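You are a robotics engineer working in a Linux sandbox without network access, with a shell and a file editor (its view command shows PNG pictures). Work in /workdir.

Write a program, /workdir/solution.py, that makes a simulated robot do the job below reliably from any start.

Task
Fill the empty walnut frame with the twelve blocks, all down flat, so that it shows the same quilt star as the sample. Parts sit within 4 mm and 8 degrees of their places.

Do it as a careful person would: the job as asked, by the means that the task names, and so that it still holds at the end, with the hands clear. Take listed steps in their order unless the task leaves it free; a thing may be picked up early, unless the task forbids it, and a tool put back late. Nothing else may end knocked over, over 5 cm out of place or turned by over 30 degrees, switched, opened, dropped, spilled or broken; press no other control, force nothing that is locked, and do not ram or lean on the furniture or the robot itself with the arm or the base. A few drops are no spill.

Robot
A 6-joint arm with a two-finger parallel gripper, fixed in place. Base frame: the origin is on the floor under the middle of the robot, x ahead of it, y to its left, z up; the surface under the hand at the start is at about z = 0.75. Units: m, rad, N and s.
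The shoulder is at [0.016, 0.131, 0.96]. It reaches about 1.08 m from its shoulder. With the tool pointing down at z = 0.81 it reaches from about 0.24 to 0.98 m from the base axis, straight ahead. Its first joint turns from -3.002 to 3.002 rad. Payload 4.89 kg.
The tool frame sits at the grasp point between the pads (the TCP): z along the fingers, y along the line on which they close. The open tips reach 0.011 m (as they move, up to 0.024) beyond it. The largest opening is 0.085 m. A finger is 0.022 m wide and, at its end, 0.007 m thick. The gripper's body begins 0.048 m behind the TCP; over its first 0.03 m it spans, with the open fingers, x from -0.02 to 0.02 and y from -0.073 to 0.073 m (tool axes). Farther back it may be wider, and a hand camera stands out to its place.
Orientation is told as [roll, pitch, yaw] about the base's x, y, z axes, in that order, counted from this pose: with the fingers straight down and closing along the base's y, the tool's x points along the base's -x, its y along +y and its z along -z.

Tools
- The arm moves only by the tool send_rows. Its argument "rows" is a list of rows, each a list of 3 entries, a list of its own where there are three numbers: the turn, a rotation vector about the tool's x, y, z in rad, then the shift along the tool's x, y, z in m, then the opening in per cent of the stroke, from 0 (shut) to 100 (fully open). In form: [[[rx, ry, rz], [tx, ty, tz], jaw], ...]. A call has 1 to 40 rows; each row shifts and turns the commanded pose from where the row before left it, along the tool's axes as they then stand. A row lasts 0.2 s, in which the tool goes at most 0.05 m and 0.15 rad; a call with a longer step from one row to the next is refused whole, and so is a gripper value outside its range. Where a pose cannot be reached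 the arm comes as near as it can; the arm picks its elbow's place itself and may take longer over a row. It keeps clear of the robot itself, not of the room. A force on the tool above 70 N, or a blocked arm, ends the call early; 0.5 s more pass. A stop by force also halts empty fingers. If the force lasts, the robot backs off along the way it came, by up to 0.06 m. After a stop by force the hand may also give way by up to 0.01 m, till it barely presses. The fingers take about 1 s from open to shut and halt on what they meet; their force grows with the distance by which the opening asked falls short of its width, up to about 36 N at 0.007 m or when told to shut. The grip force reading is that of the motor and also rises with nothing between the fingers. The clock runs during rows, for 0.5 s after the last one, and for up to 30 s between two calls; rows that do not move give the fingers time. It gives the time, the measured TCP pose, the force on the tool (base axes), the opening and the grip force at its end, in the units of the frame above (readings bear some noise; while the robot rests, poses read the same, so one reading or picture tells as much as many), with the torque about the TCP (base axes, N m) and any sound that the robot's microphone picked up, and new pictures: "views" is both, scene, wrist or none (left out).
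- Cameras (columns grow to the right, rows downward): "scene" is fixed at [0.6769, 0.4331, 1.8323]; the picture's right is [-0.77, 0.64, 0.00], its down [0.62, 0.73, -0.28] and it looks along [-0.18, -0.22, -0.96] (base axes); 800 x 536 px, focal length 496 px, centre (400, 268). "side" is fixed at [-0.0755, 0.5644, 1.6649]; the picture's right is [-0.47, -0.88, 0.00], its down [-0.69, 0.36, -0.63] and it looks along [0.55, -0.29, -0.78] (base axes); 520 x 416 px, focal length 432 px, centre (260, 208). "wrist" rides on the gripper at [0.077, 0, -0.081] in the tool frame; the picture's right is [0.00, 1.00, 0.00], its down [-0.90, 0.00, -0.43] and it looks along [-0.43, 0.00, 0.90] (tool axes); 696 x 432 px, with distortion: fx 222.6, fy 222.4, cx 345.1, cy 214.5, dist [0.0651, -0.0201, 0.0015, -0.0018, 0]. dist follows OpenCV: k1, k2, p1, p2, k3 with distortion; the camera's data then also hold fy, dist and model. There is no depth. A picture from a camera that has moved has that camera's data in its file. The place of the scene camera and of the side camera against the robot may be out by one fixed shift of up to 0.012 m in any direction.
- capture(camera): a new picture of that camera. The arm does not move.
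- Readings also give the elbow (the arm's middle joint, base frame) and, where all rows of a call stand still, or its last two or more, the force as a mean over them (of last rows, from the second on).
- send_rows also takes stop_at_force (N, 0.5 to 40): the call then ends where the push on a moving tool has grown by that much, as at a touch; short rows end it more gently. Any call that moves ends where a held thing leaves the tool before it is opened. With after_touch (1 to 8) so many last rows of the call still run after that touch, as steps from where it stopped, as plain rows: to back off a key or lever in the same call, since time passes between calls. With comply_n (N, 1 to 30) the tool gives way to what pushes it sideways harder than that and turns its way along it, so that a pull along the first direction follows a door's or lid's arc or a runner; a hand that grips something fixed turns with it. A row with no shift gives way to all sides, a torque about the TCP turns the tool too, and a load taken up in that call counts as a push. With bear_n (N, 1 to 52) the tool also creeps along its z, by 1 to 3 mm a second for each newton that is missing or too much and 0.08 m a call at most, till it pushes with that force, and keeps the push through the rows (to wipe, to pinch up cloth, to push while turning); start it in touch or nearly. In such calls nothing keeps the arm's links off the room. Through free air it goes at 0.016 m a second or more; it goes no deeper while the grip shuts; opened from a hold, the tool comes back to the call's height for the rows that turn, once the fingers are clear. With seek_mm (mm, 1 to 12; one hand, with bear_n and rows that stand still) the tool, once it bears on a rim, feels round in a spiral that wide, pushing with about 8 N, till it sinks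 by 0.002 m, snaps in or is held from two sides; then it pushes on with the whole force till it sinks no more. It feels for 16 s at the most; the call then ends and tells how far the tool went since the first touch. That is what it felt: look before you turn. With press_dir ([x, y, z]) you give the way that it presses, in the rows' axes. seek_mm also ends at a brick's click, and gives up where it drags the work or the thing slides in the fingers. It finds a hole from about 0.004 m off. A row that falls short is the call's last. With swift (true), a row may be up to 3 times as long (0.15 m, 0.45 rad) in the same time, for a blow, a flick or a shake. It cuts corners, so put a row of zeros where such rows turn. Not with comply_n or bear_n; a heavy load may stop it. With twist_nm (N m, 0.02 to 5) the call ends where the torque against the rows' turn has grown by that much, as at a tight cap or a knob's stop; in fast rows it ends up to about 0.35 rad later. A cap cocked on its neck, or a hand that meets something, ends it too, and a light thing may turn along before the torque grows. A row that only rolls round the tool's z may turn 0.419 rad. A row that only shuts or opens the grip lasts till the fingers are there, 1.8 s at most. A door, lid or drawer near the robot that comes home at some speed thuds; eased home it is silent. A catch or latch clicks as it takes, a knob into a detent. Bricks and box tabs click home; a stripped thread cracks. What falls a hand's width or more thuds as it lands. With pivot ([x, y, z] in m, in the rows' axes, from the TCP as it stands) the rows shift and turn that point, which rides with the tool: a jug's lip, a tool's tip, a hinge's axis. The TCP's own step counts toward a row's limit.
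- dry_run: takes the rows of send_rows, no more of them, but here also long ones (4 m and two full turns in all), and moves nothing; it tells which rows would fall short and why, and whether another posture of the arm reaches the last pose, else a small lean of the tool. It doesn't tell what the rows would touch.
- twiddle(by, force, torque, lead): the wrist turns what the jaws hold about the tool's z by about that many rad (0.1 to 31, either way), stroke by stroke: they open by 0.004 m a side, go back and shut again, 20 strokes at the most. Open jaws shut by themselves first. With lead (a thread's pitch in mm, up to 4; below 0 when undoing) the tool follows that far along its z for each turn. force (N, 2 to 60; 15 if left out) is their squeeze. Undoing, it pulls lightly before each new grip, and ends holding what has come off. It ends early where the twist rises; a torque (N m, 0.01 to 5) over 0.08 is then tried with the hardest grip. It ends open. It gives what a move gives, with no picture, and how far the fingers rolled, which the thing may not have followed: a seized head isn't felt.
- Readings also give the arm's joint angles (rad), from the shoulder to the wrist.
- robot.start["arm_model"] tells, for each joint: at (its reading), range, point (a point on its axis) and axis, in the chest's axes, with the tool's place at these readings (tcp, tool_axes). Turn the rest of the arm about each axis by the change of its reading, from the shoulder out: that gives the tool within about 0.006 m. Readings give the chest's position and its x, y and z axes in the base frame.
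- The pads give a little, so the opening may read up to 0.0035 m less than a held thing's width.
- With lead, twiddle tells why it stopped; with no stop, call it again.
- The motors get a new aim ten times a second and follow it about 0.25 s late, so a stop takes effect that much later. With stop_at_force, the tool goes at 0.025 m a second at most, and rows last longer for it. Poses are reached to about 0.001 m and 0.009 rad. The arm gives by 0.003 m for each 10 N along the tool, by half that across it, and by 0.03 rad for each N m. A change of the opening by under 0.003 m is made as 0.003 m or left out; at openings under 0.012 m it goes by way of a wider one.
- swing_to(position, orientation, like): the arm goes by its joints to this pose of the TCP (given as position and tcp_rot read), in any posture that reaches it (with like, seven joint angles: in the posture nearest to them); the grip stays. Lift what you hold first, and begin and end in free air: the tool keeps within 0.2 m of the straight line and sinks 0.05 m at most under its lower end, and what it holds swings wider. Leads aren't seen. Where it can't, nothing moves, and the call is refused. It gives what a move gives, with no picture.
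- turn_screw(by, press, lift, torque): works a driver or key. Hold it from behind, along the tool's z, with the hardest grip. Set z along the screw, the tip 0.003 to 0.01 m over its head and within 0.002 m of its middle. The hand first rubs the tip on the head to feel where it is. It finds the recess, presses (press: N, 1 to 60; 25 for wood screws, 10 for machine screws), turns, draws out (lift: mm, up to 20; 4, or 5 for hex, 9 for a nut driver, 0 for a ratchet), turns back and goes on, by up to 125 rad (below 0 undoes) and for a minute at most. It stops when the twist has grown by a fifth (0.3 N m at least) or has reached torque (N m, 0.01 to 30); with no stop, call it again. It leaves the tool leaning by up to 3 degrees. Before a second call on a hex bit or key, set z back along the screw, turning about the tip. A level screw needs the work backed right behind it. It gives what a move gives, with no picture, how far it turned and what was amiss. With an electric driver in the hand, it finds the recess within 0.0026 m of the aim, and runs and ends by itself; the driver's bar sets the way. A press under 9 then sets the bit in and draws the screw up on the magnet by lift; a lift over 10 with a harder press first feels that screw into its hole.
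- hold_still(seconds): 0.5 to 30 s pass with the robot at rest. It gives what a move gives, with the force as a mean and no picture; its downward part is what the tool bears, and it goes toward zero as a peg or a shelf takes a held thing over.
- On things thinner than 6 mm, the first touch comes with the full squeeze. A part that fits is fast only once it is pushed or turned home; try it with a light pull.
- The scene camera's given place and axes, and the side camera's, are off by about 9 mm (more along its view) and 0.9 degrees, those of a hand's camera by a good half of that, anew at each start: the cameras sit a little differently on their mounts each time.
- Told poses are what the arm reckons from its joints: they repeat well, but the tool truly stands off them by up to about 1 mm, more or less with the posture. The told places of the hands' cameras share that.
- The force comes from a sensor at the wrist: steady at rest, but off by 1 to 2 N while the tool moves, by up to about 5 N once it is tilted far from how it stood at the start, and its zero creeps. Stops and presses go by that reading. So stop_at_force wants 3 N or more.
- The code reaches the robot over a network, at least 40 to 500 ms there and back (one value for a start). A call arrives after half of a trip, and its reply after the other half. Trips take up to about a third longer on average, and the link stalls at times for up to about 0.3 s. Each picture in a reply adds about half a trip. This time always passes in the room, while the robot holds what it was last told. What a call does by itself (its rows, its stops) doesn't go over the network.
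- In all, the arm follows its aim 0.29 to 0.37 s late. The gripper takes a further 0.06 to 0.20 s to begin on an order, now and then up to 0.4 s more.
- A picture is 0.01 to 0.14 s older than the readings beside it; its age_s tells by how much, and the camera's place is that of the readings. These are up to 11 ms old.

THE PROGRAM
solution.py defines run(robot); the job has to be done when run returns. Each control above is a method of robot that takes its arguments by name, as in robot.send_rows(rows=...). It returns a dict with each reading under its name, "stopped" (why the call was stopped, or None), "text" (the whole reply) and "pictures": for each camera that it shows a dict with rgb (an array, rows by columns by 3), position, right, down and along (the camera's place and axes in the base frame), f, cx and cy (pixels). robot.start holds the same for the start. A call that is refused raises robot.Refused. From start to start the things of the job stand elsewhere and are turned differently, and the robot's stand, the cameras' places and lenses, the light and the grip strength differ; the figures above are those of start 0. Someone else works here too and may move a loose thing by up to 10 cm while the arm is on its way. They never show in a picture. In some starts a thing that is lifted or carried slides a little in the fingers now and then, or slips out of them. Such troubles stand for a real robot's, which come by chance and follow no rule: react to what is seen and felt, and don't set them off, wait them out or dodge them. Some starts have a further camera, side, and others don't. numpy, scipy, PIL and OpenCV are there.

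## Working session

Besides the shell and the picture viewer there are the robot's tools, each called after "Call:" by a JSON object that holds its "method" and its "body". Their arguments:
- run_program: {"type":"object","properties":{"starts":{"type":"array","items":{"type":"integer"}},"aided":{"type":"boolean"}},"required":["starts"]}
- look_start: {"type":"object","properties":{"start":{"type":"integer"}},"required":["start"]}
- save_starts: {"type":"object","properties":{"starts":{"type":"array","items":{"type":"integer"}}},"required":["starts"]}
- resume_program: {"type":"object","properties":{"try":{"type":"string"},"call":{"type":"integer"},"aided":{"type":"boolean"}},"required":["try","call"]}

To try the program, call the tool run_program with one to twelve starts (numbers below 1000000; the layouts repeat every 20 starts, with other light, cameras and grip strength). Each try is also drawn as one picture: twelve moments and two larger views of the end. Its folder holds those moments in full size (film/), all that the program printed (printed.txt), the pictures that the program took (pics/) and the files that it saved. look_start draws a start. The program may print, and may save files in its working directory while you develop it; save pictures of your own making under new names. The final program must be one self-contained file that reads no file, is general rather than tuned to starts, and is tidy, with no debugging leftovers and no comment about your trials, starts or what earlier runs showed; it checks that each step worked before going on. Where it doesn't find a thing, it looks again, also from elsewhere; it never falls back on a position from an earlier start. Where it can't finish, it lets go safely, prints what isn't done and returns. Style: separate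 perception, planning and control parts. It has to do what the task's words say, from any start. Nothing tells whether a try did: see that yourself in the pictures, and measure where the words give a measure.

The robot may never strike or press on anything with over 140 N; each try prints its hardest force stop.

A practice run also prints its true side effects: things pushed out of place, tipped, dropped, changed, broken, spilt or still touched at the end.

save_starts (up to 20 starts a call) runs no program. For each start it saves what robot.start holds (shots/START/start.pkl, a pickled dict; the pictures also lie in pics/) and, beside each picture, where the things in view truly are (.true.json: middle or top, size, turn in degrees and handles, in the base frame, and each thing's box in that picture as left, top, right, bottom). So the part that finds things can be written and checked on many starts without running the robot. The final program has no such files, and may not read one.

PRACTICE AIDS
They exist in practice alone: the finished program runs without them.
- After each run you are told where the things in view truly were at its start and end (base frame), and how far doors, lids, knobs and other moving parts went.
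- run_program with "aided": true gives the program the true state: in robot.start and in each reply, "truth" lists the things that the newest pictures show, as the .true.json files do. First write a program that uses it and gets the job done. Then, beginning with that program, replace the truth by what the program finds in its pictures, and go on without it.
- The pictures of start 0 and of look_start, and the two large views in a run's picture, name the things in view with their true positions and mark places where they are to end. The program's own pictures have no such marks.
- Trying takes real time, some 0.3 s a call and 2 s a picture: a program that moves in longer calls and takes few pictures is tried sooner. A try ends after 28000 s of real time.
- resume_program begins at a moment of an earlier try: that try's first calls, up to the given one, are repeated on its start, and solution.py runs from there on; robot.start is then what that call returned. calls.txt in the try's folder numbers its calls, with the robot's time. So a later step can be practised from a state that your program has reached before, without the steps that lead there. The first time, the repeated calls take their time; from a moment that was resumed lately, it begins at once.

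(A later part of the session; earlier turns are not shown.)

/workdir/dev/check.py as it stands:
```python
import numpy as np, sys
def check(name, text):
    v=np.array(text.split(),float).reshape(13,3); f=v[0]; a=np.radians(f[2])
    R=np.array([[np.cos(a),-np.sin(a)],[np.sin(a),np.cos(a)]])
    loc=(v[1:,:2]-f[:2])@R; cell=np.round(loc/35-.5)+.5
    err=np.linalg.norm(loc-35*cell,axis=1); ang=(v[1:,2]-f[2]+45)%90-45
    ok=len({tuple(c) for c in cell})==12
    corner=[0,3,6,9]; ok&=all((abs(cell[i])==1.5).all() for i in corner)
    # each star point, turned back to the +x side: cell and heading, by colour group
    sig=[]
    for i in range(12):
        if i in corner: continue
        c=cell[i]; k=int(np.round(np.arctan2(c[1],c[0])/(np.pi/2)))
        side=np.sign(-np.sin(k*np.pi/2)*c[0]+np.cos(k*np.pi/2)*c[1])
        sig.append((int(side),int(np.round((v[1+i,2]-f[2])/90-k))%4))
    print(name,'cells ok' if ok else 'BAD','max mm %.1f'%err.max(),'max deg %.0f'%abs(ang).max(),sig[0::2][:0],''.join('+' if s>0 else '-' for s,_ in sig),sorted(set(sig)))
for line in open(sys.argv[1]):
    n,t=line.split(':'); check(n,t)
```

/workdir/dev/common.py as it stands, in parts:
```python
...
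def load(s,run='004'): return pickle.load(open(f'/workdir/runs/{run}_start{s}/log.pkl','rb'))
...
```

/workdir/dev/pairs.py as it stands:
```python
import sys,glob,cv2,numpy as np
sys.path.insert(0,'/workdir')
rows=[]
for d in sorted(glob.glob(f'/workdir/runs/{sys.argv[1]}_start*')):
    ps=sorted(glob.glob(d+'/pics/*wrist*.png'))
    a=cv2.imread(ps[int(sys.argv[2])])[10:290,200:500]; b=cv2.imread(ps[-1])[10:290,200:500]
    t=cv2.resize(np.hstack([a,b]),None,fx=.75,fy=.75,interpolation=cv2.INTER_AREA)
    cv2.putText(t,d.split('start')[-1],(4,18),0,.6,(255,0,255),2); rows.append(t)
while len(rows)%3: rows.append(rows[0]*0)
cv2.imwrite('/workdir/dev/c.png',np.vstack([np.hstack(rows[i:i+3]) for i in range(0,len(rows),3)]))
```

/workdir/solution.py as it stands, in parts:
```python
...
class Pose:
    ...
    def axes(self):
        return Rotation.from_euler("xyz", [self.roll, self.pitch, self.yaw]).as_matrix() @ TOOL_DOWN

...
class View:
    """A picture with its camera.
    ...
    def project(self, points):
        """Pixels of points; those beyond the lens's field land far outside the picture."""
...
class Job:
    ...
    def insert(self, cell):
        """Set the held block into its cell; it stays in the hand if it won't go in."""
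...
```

View /workdir/dev/c.png

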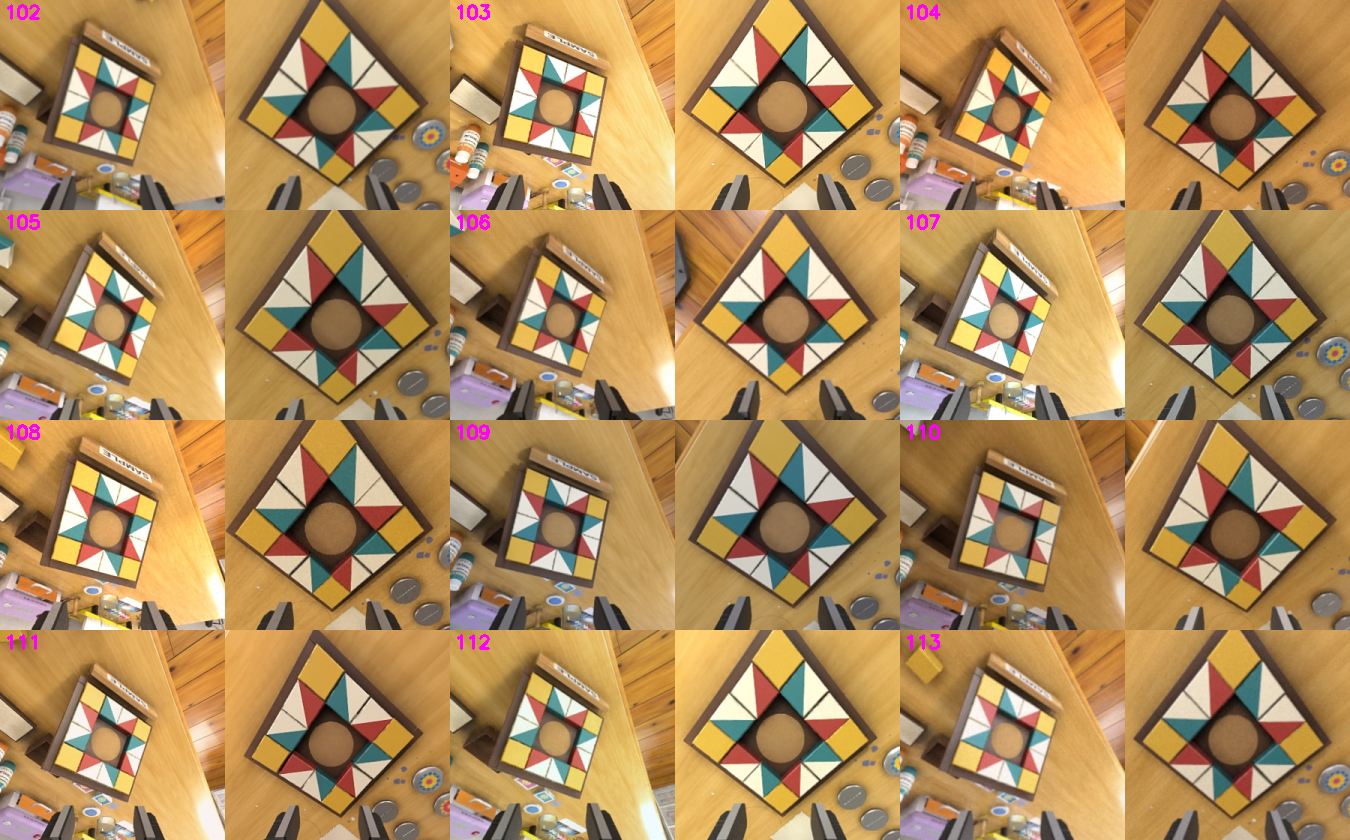

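Call:
{"method": "run_program", "body": {"starts": [114,115,116,117,118,119,120,121]}}

```text
start 114: the program ran to its end; ended at 636 s after 315 calls; force stops 0; side effects: none; picture: runs/026_start114/film.png
truly, at the start (base frame, m): walnut frame middle [0.678, 0.246, 0.76], turned -94.0 degrees; corner block middle [0.531, 0.216, 0.761], turned -106.0 degrees; star point block middle [0.591, 0.538, 0.761], turned -30.0 degrees; star point block middle [0.602, -0.169, 0.761], turned 168.0 degrees; corner block middle [0.568, 0.463, 0.761], turned -174.0 degrees; star point block middle [0.63, 0.074, 0.761], turned 92.0 degrees; star point block middle [0.665, -0.117, 0.761], turned 109.0 degrees; corner block middle [0.654, 0.009, 0.761], turned 116.0 degrees; star point block middle [0.56, 0.122, 0.761], turned 104.0 degrees; star point block middle [0.573, 0.387, 0.761], turned -115.0 degrees; corner block middle [0.626, 0.458, 0.761], turned 117.0 degrees; star point block middle [0.641, 0.38, 0.761], turned -117.0 degrees; star point block middle [0.744, 0.029, 0.761], turned -175.0 degrees; gift tag middle [0.832, 0.005, 0.751], turned -90.0 degrees
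truly, at the end (base frame, m): walnut frame middle [0.678, 0.247, 0.76], turned -95.0 degrees; corner block middle [0.621, 0.198, 0.773], turned -94.0 degrees; star point block middle [0.665, 0.3, 0.773], turned -5.0 degrees; star point block middle [0.657, 0.196, 0.773], turned -94.0 degrees; corner block middle [0.727, 0.19, 0.773], turned 176.0 degrees; star point block middle [0.731, 0.261, 0.773], turned -94.0 degrees; star point block middle [0.729, 0.225, 0.773], turned -5.0 degrees; corner block middle [0.735, 0.295, 0.773], turned 86.0 degrees; star point block middle [0.624, 0.233, 0.773], turned 85.0 degrees; star point block middle [0.628, 0.268, 0.773], turned 175.0 degrees; corner block middle [0.63, 0.303, 0.773], turned 85.0 degrees; star point block middle [0.693, 0.193, 0.773], turned 176.0 degrees; star point block middle [0.701, 0.298, 0.773], turned 86.0 degrees; badge back middle [0.82, 0.24, 0.753], turned -90.0 degrees; badge front middle [0.82, 0.32, 0.754], turned -90.0 degrees; plain card middle [0.85, 0.13, 0.75], turned -90.0 degrees
truly, parts that move: roller embosser folder turns from 0 (shut) to 110 (open) degrees: -0 at the start, -0 to -0 on the way, -0 at the end; roller embosser plate slides from 0 (shut) to 250 (open) mm: 0 at the start, 0 to 0 on the way, 0 at the end
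Trying again, as a yellow block has slipped from the fingers.
Trying again, as a red block has slipped from the fingers.
Done: the frame shows the sample's star.

start 115: the program ran to its end; ended at 534 s after 281 calls; force stops 0; side effects: none; picture: runs/026_start115/film.png
truly, at the start (base frame, m): walnut frame middle [0.63, 0.23, 0.76], turned -90.0 degrees; corner block middle [0.532, 0.402, 0.761], turned 19.0 degrees; star point block middle [0.612, 0.395, 0.761], turned 133.0 degrees; star point block middle [0.626, 0.042, 0.761], turned -99.0 degrees; corner block middle [0.601, 0.516, 0.761], turned -23.0 degrees; star point block middle [0.538, 0.06, 0.761], turned -9.0 degrees; star point block middle [0.559, -0.069, 0.761], turned -22.0 degrees; corner block middle [0.69, 0.01, 0.761], turned -138.0 degrees; star point block middle [0.59, -0.144, 0.761], turned -19.0 degrees; star point block middle [0.678, 0.407, 0.761], turned 158.0 degrees; corner block middle [0.482, 0.573, 0.761], turned -103.0 degrees; star point block middle [0.677, 0.51, 0.761], turned 165.0 degrees; star point block middle [0.509, 0.194, 0.761], turned -78.0 degrees; badge back middle [0.77, 0.24, 0.753], turned -90.0 degrees; badge front middle [0.77, 0.32, 0.754], turned -90.0 degrees; plain card middle [0.8, 0.13, 0.75], turned -90.0 degrees
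truly, at the end (base frame, m): walnut frame middle [0.63, 0.23, 0.76], turned -90.0 degrees; corner block middle [0.577, 0.177, 0.773], turned 0.0 degrees; star point block middle [0.577, 0.212, 0.773], turned 89.0 degrees; star point block middle [0.611, 0.178, 0.773], turned -89.0 degrees; corner block middle [0.683, 0.177, 0.773], turned -90.0 degrees; star point block middle [0.611, 0.282, 0.773], turned 0.0 degrees; star point block middle [0.647, 0.282, 0.773], turned 90.0 degrees; corner block middle [0.577, 0.283, 0.773], turned 180.0 degrees; star point block middle [0.682, 0.249, 0.773], turned -90.0 degrees; star point block middle [0.682, 0.213, 0.773], turned -1.0 degrees; corner block middle [0.683, 0.283, 0.773], turned -90.0 degrees; star point block middle [0.647, 0.177, 0.773], turned 180.0 degrees; star point block middle [0.578, 0.248, 0.773], turned 180.0 degrees; badge back middle [0.77, 0.24, 0.753], turned -90.0 degrees; badge front middle [0.77, 0.32, 0.754], turned -90.0 degrees; plain card middle [0.8, 0.13, 0.75], turned -90.0 degrees
truly, parts that move: roller embosser folder turns from 0 (shut) to 110 (open) degrees: -0 at the start, -0 to -0 on the way, -0 at the end; roller embosser plate slides from 0 (shut) to 250 (open) mm: 0 at the start, 0 to 0 on the way, 0 at the end
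Done: the frame shows the sample's star.

start 116: the program ran to its end; ended at 596 s after 267 calls; force stops 0; side effects: none; picture: runs/026_start116/film.png
truly, at the start (base frame, m): walnut frame middle [0.73, 0.23, 0.76], turned -90.0 degrees; corner block middle [0.714, 0.349, 0.761], turned 171.0 degrees; star point block middle [0.592, 0.151, 0.761], turned 96.0 degrees; star point block middle [0.607, 0.084, 0.761], turned 21.0 degrees; corner block middle [0.678, 0.516, 0.761], turned 17.0 degrees; star point block middle [0.645, -0.039, 0.761], turned -120.0 degrees; star point block middle [0.706, -0.052, 0.762], turned 157.0 degrees; corner block middle [0.791, 0.057, 0.761], turned -151.0 degrees; star point block middle [0.706, -0.151, 0.761], turned -56.0 degrees; star point block middle [0.638, 0.357, 0.761], turned 163.0 degrees; corner block middle [0.726, 0.414, 0.761], turned 63.0 degrees; star point block middle [0.655, 0.456, 0.761], turned -60.0 degrees; star point block middle [0.814, -0.12, 0.761], turned -86.0 degrees; finished sample middle [0.705, 0.682, 0.827], turned -74.0 degrees
truly, at the end (base frame, m): walnut frame middle [0.73, 0.23, 0.76], turned -90.0 degrees; corner block middle [0.677, 0.177, 0.773], turned -180.0 degrees; star point block middle [0.677, 0.213, 0.773], turned 91.0 degrees; star point block middle [0.748, 0.283, 0.773], turned 91.0 degrees; corner block middle [0.783, 0.284, 0.773], turned 1.0 degrees; star point block middle [0.782, 0.249, 0.773], turned -89.0 degrees; star point block middle [0.783, 0.213, 0.773], turned 1.0 degrees; corner block middle [0.677, 0.283, 0.773], turned -179.0 degrees; star point block middle [0.712, 0.283, 0.773], turned 0.0 degrees; star point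 block middle [0.677, 0.249, 0.773], turned -179.0 degrees; corner block middle [0.783, 0.178, 0.773], turned 91.0 degrees; star point block middle [0.749, 0.178, 0.773], turned -179.0 degrees; star point block middle [0.713, 0.177, 0.773], turned -89.0 degrees; badge back middle [0.87, 0.24, 0.753], turned -90.0 degrees; badge front middle [0.87, 0.32, 0.754], turned -90.0 degrees; plain card middle [0.9, 0.13, 0.75], turned -90.0 degrees
truly, parts that move: roller embosser folder turns from 0 (shut) to 110 (open) degrees: -0 at the start, -0 to -0 on the way, -0 at the end; roller embosser plate slides from 0 (shut) to 250 (open) mm: 0 at the start, 0 to 0 on the way, 0 at the end
Done: the frame shows the sample's star.

start 117: the program ran to its end; ended at 585 s after 286 calls; force stops 0; side effects: none; picture: runs/026_start117/film.png
truly, at the start (base frame, m): walnut frame middle [0.698, 0.263, 0.76], turned 75.0 degrees; corner block middle [0.737, 0.465, 0.761], turned 67.0 degrees; star point block middle [0.728, 0.527, 0.761], turned 9.0 degrees; star point block middle [0.688, 0.007, 0.761], turned -134.0 degrees; corner block middle [0.803, 0.472, 0.761], turned -63.0 degrees; star point block middle [0.686, -0.094, 0.761], turned -168.0 degrees; star point block middle [0.793, 0.092, 0.761], turned 121.0 degrees; corner block middle [0.664, 0.114, 0.761], turned -75.0 degrees; star point block middle [0.601, 0.103, 0.761], turned -116.0 degrees; star point block middle [0.726, 0.61, 0.761], turned 22.0 degrees; corner block middle [0.654, 0.403, 0.761], turned -145.0 degrees; star point block middle [0.638, 0.499, 0.761], turned -168.0 degrees; star point block middle [0.793, -0.008, 0.761], turned -56.0 degrees
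truly, at the end (base frame, m): walnut frame middle [0.698, 0.263, 0.76], turned 75.0 degrees; corner block middle [0.736, 0.198, 0.773], turned 75.0 degrees; star point block middle [0.695, 0.318, 0.773], turned -15.0 degrees; star point block middle [0.73, 0.309, 0.773], turned 76.0 degrees; corner block middle [0.763, 0.3, 0.773], turned -105.0 degrees; star point block middle [0.753, 0.267, 0.773], turned -105.0 degrees; star point block middle [0.652, 0.294, 0.773], turned 165.0 degrees; corner block middle [0.66, 0.328, 0.773], turned -105.0 degrees; star point block middle [0.643, 0.26, 0.773], turned 75.0 degrees; star point block middle [0.744, 0.233, 0.773], turned -15.0 degrees; corner block middle [0.633, 0.225, 0.773], turned 165.0 degrees; star point block middle [0.703, 0.208, 0.773], turned 165.0 degrees; star point block middle [0.668, 0.216, 0.773], turned -104.0 degrees; badge back middle [0.87, 0.29, 0.753], turned -90.0 degrees; plain card middle [0.9, 0.18, 0.75], turned -90.0 degrees; badge front middle [0.87, 0.37, 0.754], turned -90.0 degrees
truly, parts that move: roller embosser folder turns from 0 (shut) to 110 (open) degrees: -0 at the start, -0 to -0 on the way, -0 at the end; roller embosser plate slides from 0 (shut) to 250 (open) mm: 0 at the start, 0 to 0 on the way, 0 at the end
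Trying again, as a red block has slipped from the fingers.
Done: the frame shows the sample's star.

start 118: the program ran to its end; ended at 598 s after 265 calls; force stops 0; side effects: none; picture: runs/026_start118/film.png
truly, at the start (base frame, m): walnut frame middle [0.73, 0.38, 0.76], turned -90.0 degrees; corner block middle [0.608, 0.457, 0.761], turned 95.0 degrees; star point block middle [0.753, 0.609, 0.761], turned -78.0 degrees; star point block middle [0.679, 0.208, 0.761], turned 161.0 degrees; corner block middle [0.67, 0.541, 0.761], turned -112.0 degrees; star point block middle [0.599, 0.299, 0.761], turned 144.0 degrees; star point block middle [0.777, 0.118, 0.761], turned 47.0 degrees; corner block middle [0.636, 0.041, 0.761], turned 66.0 degrees; star point block middle [0.62, 0.235, 0.761], turned 14.0 degrees; star point block middle [0.63, 0.619, 0.761], turned 42.0 degrees; corner block middle [0.604, 0.392, 0.761], turned -115.0 degrees; star point block middle [0.685, 0.7, 0.761], turned -105.0 degrees; star point block middle [0.65, 0.123, 0.761], turned 120.0 degrees; gift tag middle [0.882, 0.155, 0.751], turned -90.0 degrees
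truly, at the end (base frame, m): walnut frame middle [0.73, 0.38, 0.76], turned -90.0 degrees; corner block middle [0.676, 0.327, 0.773], turned 90.0 degrees; star point block middle [0.782, 0.397, 0.773], turned -89.0 degrees; star point block middle [0.677, 0.397, 0.773], turned 180.0 degrees; corner block middle [0.782, 0.326, 0.773], turned -90.0 degrees; star point block middle [0.677, 0.361, 0.773], turned 90.0 degrees; star point block middle [0.782, 0.361, 0.773], turned 0.0 degrees; corner block middle [0.783, 0.432, 0.773], turned 90.0 degrees; star point block middle [0.711, 0.432, 0.773], turned 0.0 degrees; star point block middle [0.748, 0.432, 0.773], turned 90.0 degrees; corner block middle [0.677, 0.432, 0.773], turned -90.0 degrees; star point block middle [0.747, 0.327, 0.773], turned 180.0 degrees; star point block middle [0.711, 0.328, 0.773], turned -90.0 degrees; badge back middle [0.87, 0.39, 0.753], turned -90.0 degrees; badge front middle [0.87, 0.47, 0.754], turned -90.0 degrees; plain card middle [0.9, 0.28, 0.75], turned -90.0 degrees
truly, parts that move: roller embosser folder turns from 0 (shut) to 110 (open) degrees: -0 at the start, -0 to -0 on the way, -0 at the end; roller embosser plate slides from 0 (shut) to 250 (open) mm: 0 at the start, 0 to 0 on the way, 0 at the end
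Done: the frame shows the sample's star.

start 119: the program ran to its end; ended at 522 s after 254 calls; force stops 0; side effects: none; picture: runs/026_start119/film.png
truly, at the start (base frame, m): walnut frame middle [0.628, 0.242, 0.76], turned -84.0 degrees; corner block middle [0.546, 0.478, 0.761], turned -107.0 degrees; star point block middle [0.567, 0.369, 0.761], turned 107.0 degrees; star point block middle [0.522, 0.06, 0.761], turned 107.0 degrees; corner block middle [0.502, 0.347, 0.761], turned -172.0 degrees; star point block middle [0.528, -0.008, 0.761], turned -152.0 degrees; star point block middle [0.598, 0.068, 0.761], turned -34.0 degrees; corner block middle [0.569, -0.07, 0.761], turned 131.0 degrees; star point block middle [0.655, -0.128, 0.761], turned 50.0 degrees; star point block middle [0.493, 0.537, 0.761], turned 3.0 degrees; corner block middle [0.666, 0.535, 0.761], turned 21.0 degrees; star point block middle [0.622, 0.475, 0.761], turned -87.0 degrees; star point block middle [0.484, 0.192, 0.761], turned -165.0 degrees; plain card middle [0.8, 0.18, 0.75], turned -90.0 degrees; gift tag middle [0.782, 0.055, 0.751], turned -90.0 degrees; badge back middle [0.77, 0.29, 0.753], turned -90.0 degrees
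truly, at the end (base frame, m): walnut frame middle [0.628, 0.242, 0.76], turned -83.0 degrees; corner block middle [0.569, 0.288, 0.773], turned -84.0 degrees; star point block middle [0.578, 0.217, 0.773], turned 97.0 degrees; star point block middle [0.64, 0.295, 0.773], turned 97.0 degrees; corner block middle [0.581, 0.183, 0.773], turned -173.0 degrees; star point block middle [0.653, 0.192, 0.773], turned -173.0 degrees; star point block middle [0.683, 0.229, 0.773], turned 8.0 degrees; corner block middle [0.687, 0.195, 0.773], turned 97.0 degrees; star point block middle [0.605, 0.292, 0.773], turned 6.0 degrees; star point block middle [0.616, 0.188, 0.773], turned -83.0 degrees; corner block middle [0.674, 0.3, 0.773], turned 6.0 degrees; star point block middle [0.678, 0.265, 0.773], turned -84.0 degrees; star point block middle [0.574, 0.253, 0.773], turned -173.0 degrees; badge back middle [0.77, 0.29, 0.753], turned -90.0 degrees; plain card middle [0.8, 0.18, 0.75], turned -90.0 degrees; badge back middle [0.83, 0.29, 0.753], turned -90.0 degrees
truly, parts that move: roller embosser folder turns from 0 (shut) to 110 (open) degrees: -0 at the start, -0 to -0 on the way, -0 at the end; roller embosser plate slides from 0 (shut) to 250 (open) mm: 0 at the start, 0 to 0 on the way, 0 at the end
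Done: the frame shows the sample's star.

start 120: the program ran to its end; ended at 612 s after 291 calls; force stops 0; side effects: none; picture: runs/026_start120/film.png
truly, at the start (base frame, m): walnut frame middle [0.58, 0.23, 0.76], turned -90.0 degrees; corner block middle [0.635, 0.356, 0.761], turned -146.0 degrees; star point block middle [0.509, 0.525, 0.761], turned -12.0 degrees; star point block middle [0.66, -0.156, 0.761], turned -122.0 degrees; corner block middle [0.545, 0.372, 0.761], turned 19.0 degrees; star point block middle [0.558, 0.037, 0.761], turned -116.0 degrees; star point block middle [0.556, -0.097, 0.761], turned 126.0 degrees; corner block middle [0.55, -0.201, 0.761], turned -176.0 degrees; star point block middle [0.461, 0.095, 0.761], turned 174.0 degrees; star point block middle [0.44, 0.491, 0.761], turned -69.0 degrees; corner block middle [0.478, 0.387, 0.761], turned 57.0 degrees; star point block middle [0.592, 0.46, 0.761], turned 129.0 degrees; star point block middle [0.486, -0.147, 0.761], turned 147.0 degrees; plain card middle [0.75, 0.13, 0.75], turned -90.0 degrees; gift tag middle [0.732, 0.005, 0.751], turned -90.0 degrees; badge back middle [0.72, 0.24, 0.753], turned -90.0 degrees
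truly, at the end (base frame, m): walnut frame middle [0.58, 0.23, 0.76], turned -90.0 degrees; corner block middle [0.527, 0.178, 0.773], turned -180.0 degrees; star point block middle [0.562, 0.283, 0.773], turned 0.0 degrees; star point block middle [0.633, 0.213, 0.773], turned 1.0 degrees; corner block middle [0.527, 0.284, 0.773], turned 0.0 degrees; star point block middle [0.598, 0.178, 0.773], turned -179.0 degrees; star point block middle [0.528, 0.248, 0.773], turned -180.0 degrees; corner block middle [0.633, 0.283, 0.773], turned 180.0 degrees; star point block middle [0.527, 0.212, 0.773], turned 90.0 degrees; star point block middle [0.563, 0.178, 0.773], turned -90.0 degrees; corner block middle [0.633, 0.177, 0.773], turned 90.0 degrees; star point block middle [0.632, 0.249, 0.773], turned -90.0 degrees; star point block middle [0.597, 0.282, 0.773], turned 90.0 degrees; badge back middle [0.72, 0.24, 0.753], turned -90.0 degrees; badge front middle [0.72, 0.32, 0.754], turned -90.0 degrees; plain card middle [0.75, 0.13, 0.75], turned -90.0 degrees
truly, parts that move: roller embosser folder turns from 0 (shut) to 110 (open) degrees: -0 at the start, -0 to -0 on the way, -0 at the end; roller embosser plate slides from 0 (shut) to 250 (open) mm: 0 at the start, 0 to 0 on the way, 0 at the end
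Trying again, as the fingers have not got hold of a teal block.
Done: the frame shows the sample's star.

start 121: the program ran to its end; ended at 707 s after 318 calls; force stops 0; side effects: none; picture: runs/026_start121/film.png
truly, at the start (base frame, m): walnut frame middle [0.634, 0.295, 0.76], turned -87.0 degrees; corner block middle [0.557, 0.429, 0.761], turned 29.0 degrees; star point block middle [0.634, 0.136, 0.761], turned -12.0 degrees; star point block middle [0.604, 0.067, 0.761], turned 56.0 degrees; corner block middle [0.502, 0.364, 0.761], turned -20.0 degrees; star point block middle [0.76, -0.036, 0.761], turned -107.0 degrees; star point block middle [0.628, -0.046, 0.761], turned 15.0 degrees; corner block middle [0.553, 0.003, 0.761], turned 96.0 degrees; star point block middle [0.669, 0.037, 0.761], turned 51.0 degrees; star point block middle [0.494, 0.437, 0.761], turned 93.0 degrees; corner block middle [0.656, 0.545, 0.761], turned 176.0 degrees; star point block middle [0.676, 0.466, 0.761], turned -38.0 degrees; star point block middle [0.52, 0.167, 0.761], turned 44.0 degrees
truly, at the end (base frame, m): walnut frame middle [0.634, 0.295, 0.76], turned -88.0 degrees; corner block middle [0.583, 0.24, 0.773], turned 3.0 degrees; star point block middle [0.614, 0.346, 0.773], turned 3.0 degrees; star point block middle [0.687, 0.278, 0.773], turned 3.0 degrees; corner block middle [0.685, 0.35, 0.773], turned 3.0 degrees; star point block middle [0.685, 0.314, 0.773], turned -87.0 degrees; star point block middle [0.619, 0.241, 0.773], turned -87.0 degrees; corner block middle [0.689, 0.244, 0.773], turned 93.0 degrees; star point block middle [0.582, 0.275, 0.773], turned 92.0 degrees; star point block middle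 [0.649, 0.348, 0.773], turned 93.0 degrees; corner block middle [0.579, 0.345, 0.773], turned -177.0 degrees; star point block middle [0.655, 0.244, 0.773], turned -177.0 degrees; star point block middle [0.581, 0.311, 0.773], turned -178.0 degrees; badge back middle [0.77, 0.29, 0.753], turned -90.0 degrees; badge front middle [0.77, 0.37, 0.754], turned -90.0 degrees; plain card middle [0.8, 0.18, 0.75], turned -90.0 degrees
truly, parts that move: roller embosser folder turns from 0 (shut) to 110 (open) degrees: -0 at the start, -0 to -0 on the way, -0 at the end; roller embosser plate slides from 0 (shut) to 250 (open) mm: 0 at the start, 0 to 0 on the way, 0 at the end
Trying again, as the fingers have not got hold of a yellow block.
Done: the frame shows the sample's star.
```

```bash
cd /workdir; md5sum solution.py; sed -n 40,62p runs/025_start103/calls.txt | cut -c1-220
```

```text
83830371a86069b644794f7d2257c845  solution.py
40 115.0 s send_rows
41 116.8 s send_rows
42 117.8 s send_rows
43 122.5 s send_rows
44 128.3 s send_rows
45 129.4 s send_rows
46 132.4 s send_rows
47 133.4 s send_rows
48 134.4 s send_rows
49 137.0 s send_rows
50 138.7 s send_rows
51 139.9 s send_rows
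52 142.3 s send_rows
53 144.4 s send_rows
54 145.4 s send_rows
55 146.9 s send_rows
56 149.7 s send_rows
57 151.3 s send_rows
58 152.6 s send_rows
59 154.5 s send_rows
60 155.9 s send_rows
61 157.8 s send_rows
62 158.8 s send_rows
```

```bash
cd /workdir; cat > dev/e026.txt <<'EOF'
114: 678 247 -95 621 198 -94 665 300 -5 657 196 -94 727 190 176 731 261 -94 729 225 -5 735 295 86 624 233 85 628 268 175 630 303 85 693 193 176 701 298 86
115: 630 230 -90 577 177 0 577 212 89 611 178 -89 683 177 -90 611 282 0 647 282 90 577 283 180 682 249 -90 682 213 -1 683 283 -90 647 177 180 578 248 180
116: 730 230 -90 677 177 -180 677 213 91 748 283 91 783 284 1 782 249 -89 783 213 1 677 283 -179 712 283 0 677 249 -179 783 178 91 749 178 -179 713 177 -89
117: 698 263 75 736 198 75 695 318 -15 730 309 76 763 300 -105 753 267 -105 652 294 165 660 328 -105 643 260 75 744 233 -15 633 225 165 703 208 165 668 216 -104
118: 730 380 -90 676 327 90 782 397 -89 677 397 180 782 326 -90 677 361 90 782 361 0 783 432 90 711 432 0 748 432 90 677 432 -90 747 327 180 711 328 -90
119: 628 242 -83 569 288 -84 578 217 97 640 295 97 581 183 -173 653 192 -173 683 229 8 687 195 97 605 292 6 616 188 -83 674 300 6 678 265 -84 574 253 -173
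120: 580 230 -90 527 178 -180 562 283 0 633 213 1 527 284 0 598 178 -179 528 248 -180 633 283 180 527 212 90 563 178 -90 633 177 90 632 249 -90 597 282 90
121: 634 295 -88 583 240 3 614 346 3 687 278 3 685 350 3 685 314 -87 619 241 -87 689 244 93 582 275 92 649 348 93 579 345 -177 655 244 -177 581 311 -178
EOF
python3 dev/check.py dev/e026.txt; python3 dev/pairs.py 026 11; cp dev/c.png dev/c2.png
cat > dev/misses.py <<'EOF'
import sys,glob,json,cv2,numpy as np
sys.dont_write_bytecode=True
sys.path.insert(0,'/workdir')
import solution as S
rows=[]
for d in ['025_start103','025_start109','025_start110','026_start120','026_start121']:
    ps=sorted(glob.glob(f'/workdir/runs/{d}/pics/*wrist.png'))
    js=[json.load(open(p[:-3]+'json')) for p in ps]
    z=np.array([j['position'][2] for j in js]); n=[int(p.split('/')[-1][:3]) for p in ps]
    print(d,[(a,round(b,2)) for a,b in zip(n,z)][12:])
EOF
python3 dev/misses.py | sed 's/np.float64//g; s/[()]//g'
```

```text
114 cells ok max mm 2.1 max deg 1 [] +-+-+-+- [(-1, 0), (1, 3)]
115 cells ok max mm 1.6 max deg 1 [] +-+-+-+- [(-1, 0), (1, 3)]
116 cells ok max mm 1.6 max deg 1 [] +-+-+-+- [(-1, 0), (1, 3)]
117 cells ok max mm 1.7 max deg 1 [] +-+-+-+- [(-1, 0), (1, 3)]
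118 cells ok max mm 1.6 max deg 1 [] +-+-+-+- [(-1, 0), (1, 3)]
119 cells ok max mm 2.2 max deg 1 [] +-+-+-+- [(-1, 0), (1, 3)]
120 cells ok max mm 1.6 max deg 1 [] +-+-+-+- [(-1, 0), (1, 3)]
121 cells ok max mm 1.9 max deg 1 [] +-+-+-+- [(-1, 0), (1, 3)]
025_start103 [37, 0.94, 47, 0.91, 57, 0.95, 61, 0.94, 73, 0.91, 82, 0.95, 86, 0.94, 94, 0.94, 97, 0.94, 99, 0.94, 103, 0.94, 111, 0.91, 120, 0.95, 124, 0.94, 133, 0.91, 142, 0.95, 145, 0.94, 153, 0.91, 163, 0.95, 166, 0.94, 175, 0.91, 184, 0.95, 187, 0.94, 196, 0.91, 211, 0.95, 214, 0.94, 223, 0.91, 232, 0.95, 235, 0.94, 244, 0.91, 252, 0.95, 255, 0.94, 265, 0.91, 274, 0.95, 277, 0.92, 286, 0.89, 295, 0.94, 298, 0.96, 307, 0.94, 317, 0.97, 319, 1.08, 321, 0.98, 323, 0.98]
025_start109 [38, 0.94, 48, 0.91, 66, 0.95, 70, 0.94, 78, 0.91, 90, 0.95, 94, 0.94, 103, 0.91, 113, 0.95, 117, 0.92, 125, 0.89, 133, 0.94, 141, 0.91, 150, 0.95, 154, 0.94, 163, 0.91, 173, 0.95, 176, 0.94, 183, 0.94, 185, 0.94, 188, 0.94, 191, 0.94, 201, 0.91, 210, 0.95, 213, 0.94, 221, 0.91, 228, 0.95, 232, 0.94, 239, 0.91, 250, 0.95, 253, 0.94, 261, 0.9, 269, 0.95, 273, 0.94, 280, 0.91, 294, 0.95, 305, 0.88, 313, 0.91, 316, 1.04, 318, 1.01, 320, 1.04, 335, 0.97, 337, 0.94, 339, 0.97, 350, 0.88, 359, 0.92, 362, 1.07, 364, 0.98, 366, 0.98]
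025_start110 [37, 0.93, 48, 0.91, 60, 0.95, 64, 0.94, 72, 0.91, 82, 0.95, 86, 0.94, 95, 0.91, 103, 0.91, 113, 0.95, 117, 0.94, 127, 0.91, 135, 0.91, 144, 0.95, 148, 0.94, 158, 0.91, 166, 0.95, 170, 0.94, 179, 0.91, 190, 0.95, 193, 0.94, 201, 0.91, 210, 0.95, 213, 0.94, 222, 0.91, 230, 0.95, 233, 0.94, 241, 0.91, 252, 0.95, 255, 0.94, 266, 0.91, 278, 0.95, 282, 0.95, 289, 0.92, 298, 0.96, 301, 0.92, 310, 0.94, 312, 0.94, 314, 0.94, 317, 0.94, 327, 0.91, 337, 0.95, 339, 1.08, 341, 0.98, 344, 0.98]
026_start120 [35, 0.94, 46, 0.91, 56, 0.95, 61, 0.94, 71, 0.91, 86, 0.95, 90, 0.94, 99, 0.91, 108, 0.95, 112, 0.94, 121, 0.91, 130, 0.95, 134, 0.93, 143, 0.91, 152, 0.95, 156, 0.94, 167, 0.91, 180, 0.95, 183, 0.93, 193, 0.91, 203, 0.95, 206, 0.94, 214, 0.91, 222, 0.95, 225, 0.94, 234, 0.91, 242, 0.95, 246, 0.94, 256, 0.94, 258, 0.94, 261, 0.94, 264, 0.94, 273, 0.91, 281, 0.95, 284, 0.94, 293, 0.91, 302, 0.95, 305, 0.92, 312, 0.89, 327, 0.94, 329, 1.07, 331, 0.98, 334, 0.98]
026_start121 [36, 0.94, 48, 0.91, 59, 0.95, 63, 0.94, 72, 0.91, 83, 0.95, 87, 0.94, 97, 0.91, 106, 0.95, 110, 0.94, 119, 0.91, 128, 0.95, 132, 0.94, 141, 0.91, 150, 0.95, 153, 0.94, 161, 0.91, 170, 0.95, 173, 0.94, 182, 0.91, 190, 0.95, 194, 0.94, 202, 0.91, 211, 0.95, 214, 0.94, 222, 0.91, 232, 0.95, 235, 0.93, 244, 0.91, 252, 0.95, 254, 0.94, 257, 0.94, 259, 0.94, 261, 0.94, 263, 0.94, 266, 0.94, 268, 0.94, 270, 0.94, 273, 0.94, 275, 0.97, 277, 0.94, 279, 0.94, 282, 0.94, 284, 0.94, 286, 0.94, 289, 0.94, 297, 0.94, 299, 0.94, 301, 0.94, 304, 0.94, 312, 0.91, 320, 0.95, 322, 1.04, 325, 1.01, 327, 1.01, 342, 0.94, 350, 0.91, 359, 0.95, 361, 1.08, 363, 0.98, 365, 0.98]
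```

View /workdir/dev/c2.png

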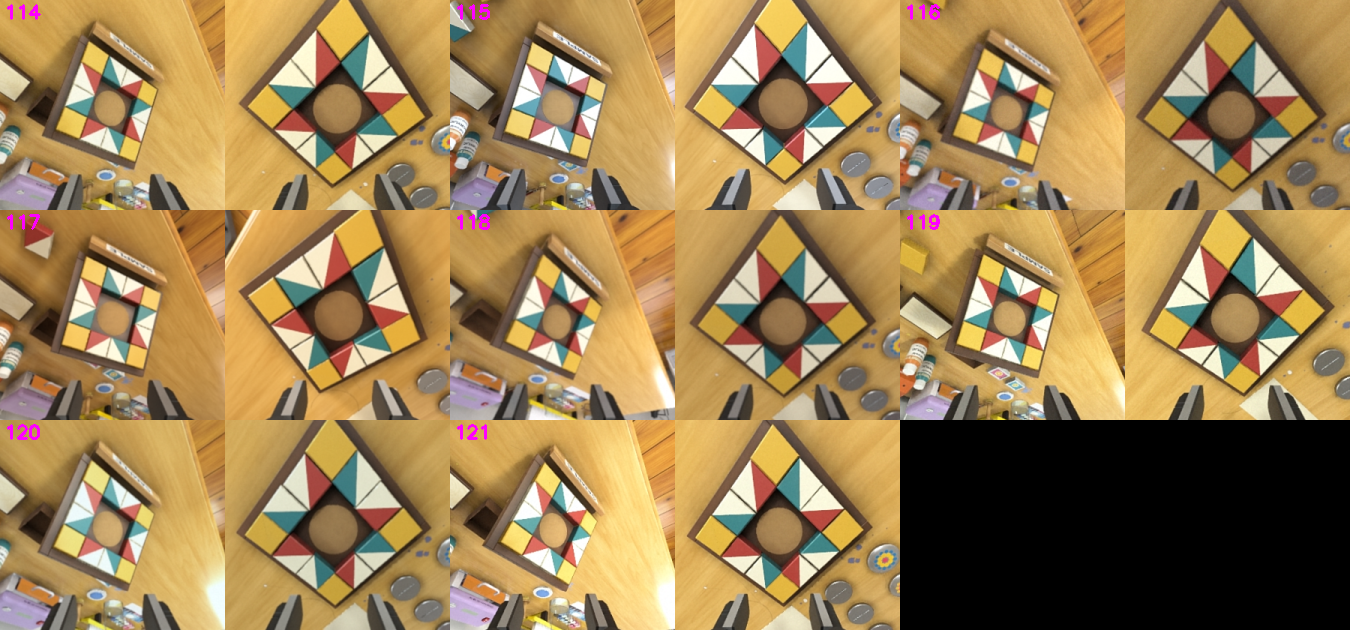

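```bash
cd /workdir; cat > dev/misses.py <<'EOF'
import sys,json,cv2,numpy as np
sys.dont_write_bytecode=True
sys.path.insert(0,'/workdir')
import solution as S
def view(d,n):
    p=f'/workdir/runs/{d}/pics/{n:03d}_wrist'
    j=json.load(open(p+'.json')); j['rgb']=cv2.imread(p+'.png')[...,::-1].copy()
    if 'dist' in j: j['dist']=np.array(j['dist'])
    return S.View(j)
rows=[]
for d,a,b in [('025_start103',86,97),('025_start109',176,185),('025_start110',301,312),('026_start120',246,258),('026_start121',289,299)]:
    va,vb=view(d,a),view(d,b)
    tool_z=0.9*va.axes[:,2]+(-0.43)*va.axes[:,1]; tool_x=-0.43*va.axes[:,2]-0.9*va.axes[:,1]
    tcp=va.eye-0.077*tool_x+0.081*tool_z
    spot=tcp+tool_z*(0.766-tcp[2])/tool_z[2]
    ims=[]
    for v in (va,vb):
        im=v.rgb[...,::-1].copy(); u=v.project(spot[None])[0]
        cv2.circle(im,tuple(int(x) for x in u),30,(255,0,255),2)
        ims.append(cv2.resize(im[20:380,190:510],None,fx=.8,fy=.8,interpolation=cv2.INTER_AREA))
    t=np.vstack(ims); cv2.putText(t,d[-3:],(4,18),0,.6,(255,0,255),2); rows.append(t)
cv2.imwrite('/workdir/dev/c.png',np.hstack(rows))
EOF
python3 dev/misses.py; md5sum solution.py runs/026_start121/solution.py runs/025_start102/solution.py; grep -n -E "open\(|pickle|truth|note\(|import " solution.py; grep -n "#" solution.py | grep -v "=====\|# ----"; ls
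```

```text
83830371a86069b644794f7d2257c845  solution.py
83830371a86069b644794f7d2257c845  runs/026_start121/solution.py
83830371a86069b644794f7d2257c845  runs/025_start102/solution.py
6:from copy import copy
7:from dataclasses import dataclass, field, replace
8:from functools import cached_property, lru_cache
9:from itertools import product
11:import cv2
12:import numpy as np
13:from scipy.ndimage import gaussian_filter, maximum_filter
14:from scipy.spatial.transform import Rotation
17:# Shapes
201:# Perception
813:    # A block never slides upwards: one that seems higher only looks larger than it is.
967:# Planning
974:BITES = ((0.0115, 0.8, 0.0), (0.017, 0.45, 0.01), (0.007, 0.9, 0.8))  # depth, least squareness to the face, cost
1357:# Control
1441:# The job
1691:            # A brush with the edge of the cell stops the arm once, but lets the block past.
1831:        except Exception as trouble:  # Whatever has gone wrong, the hand still has to let go.
dev
pics
runs
shots
solution.py
src
start0
```

View /workdir/dev/c.png

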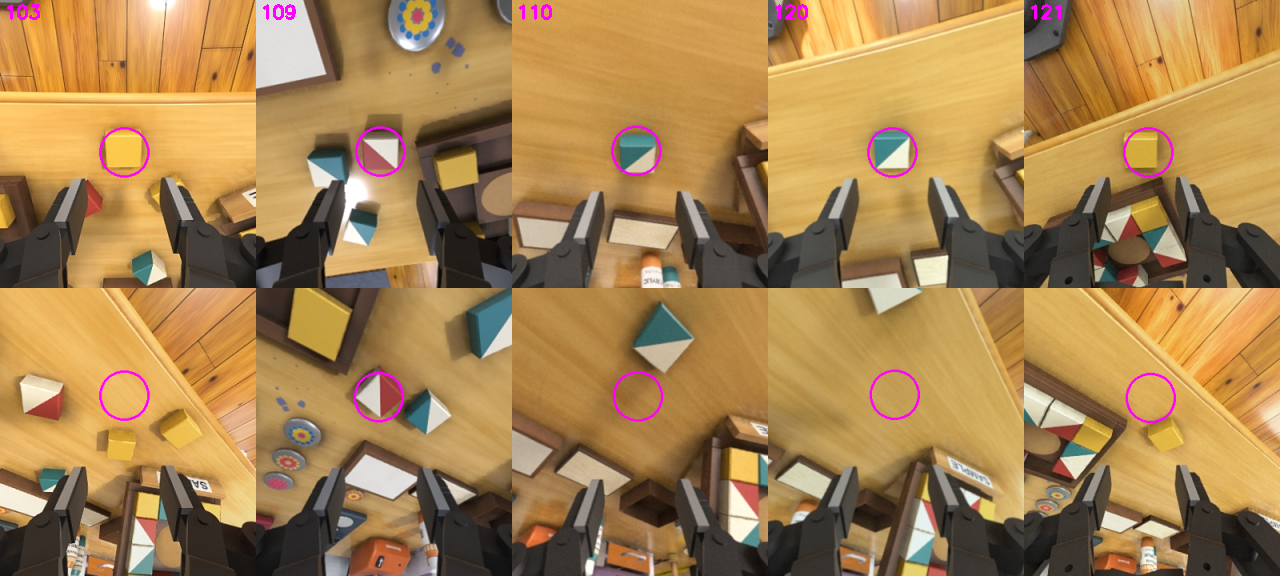

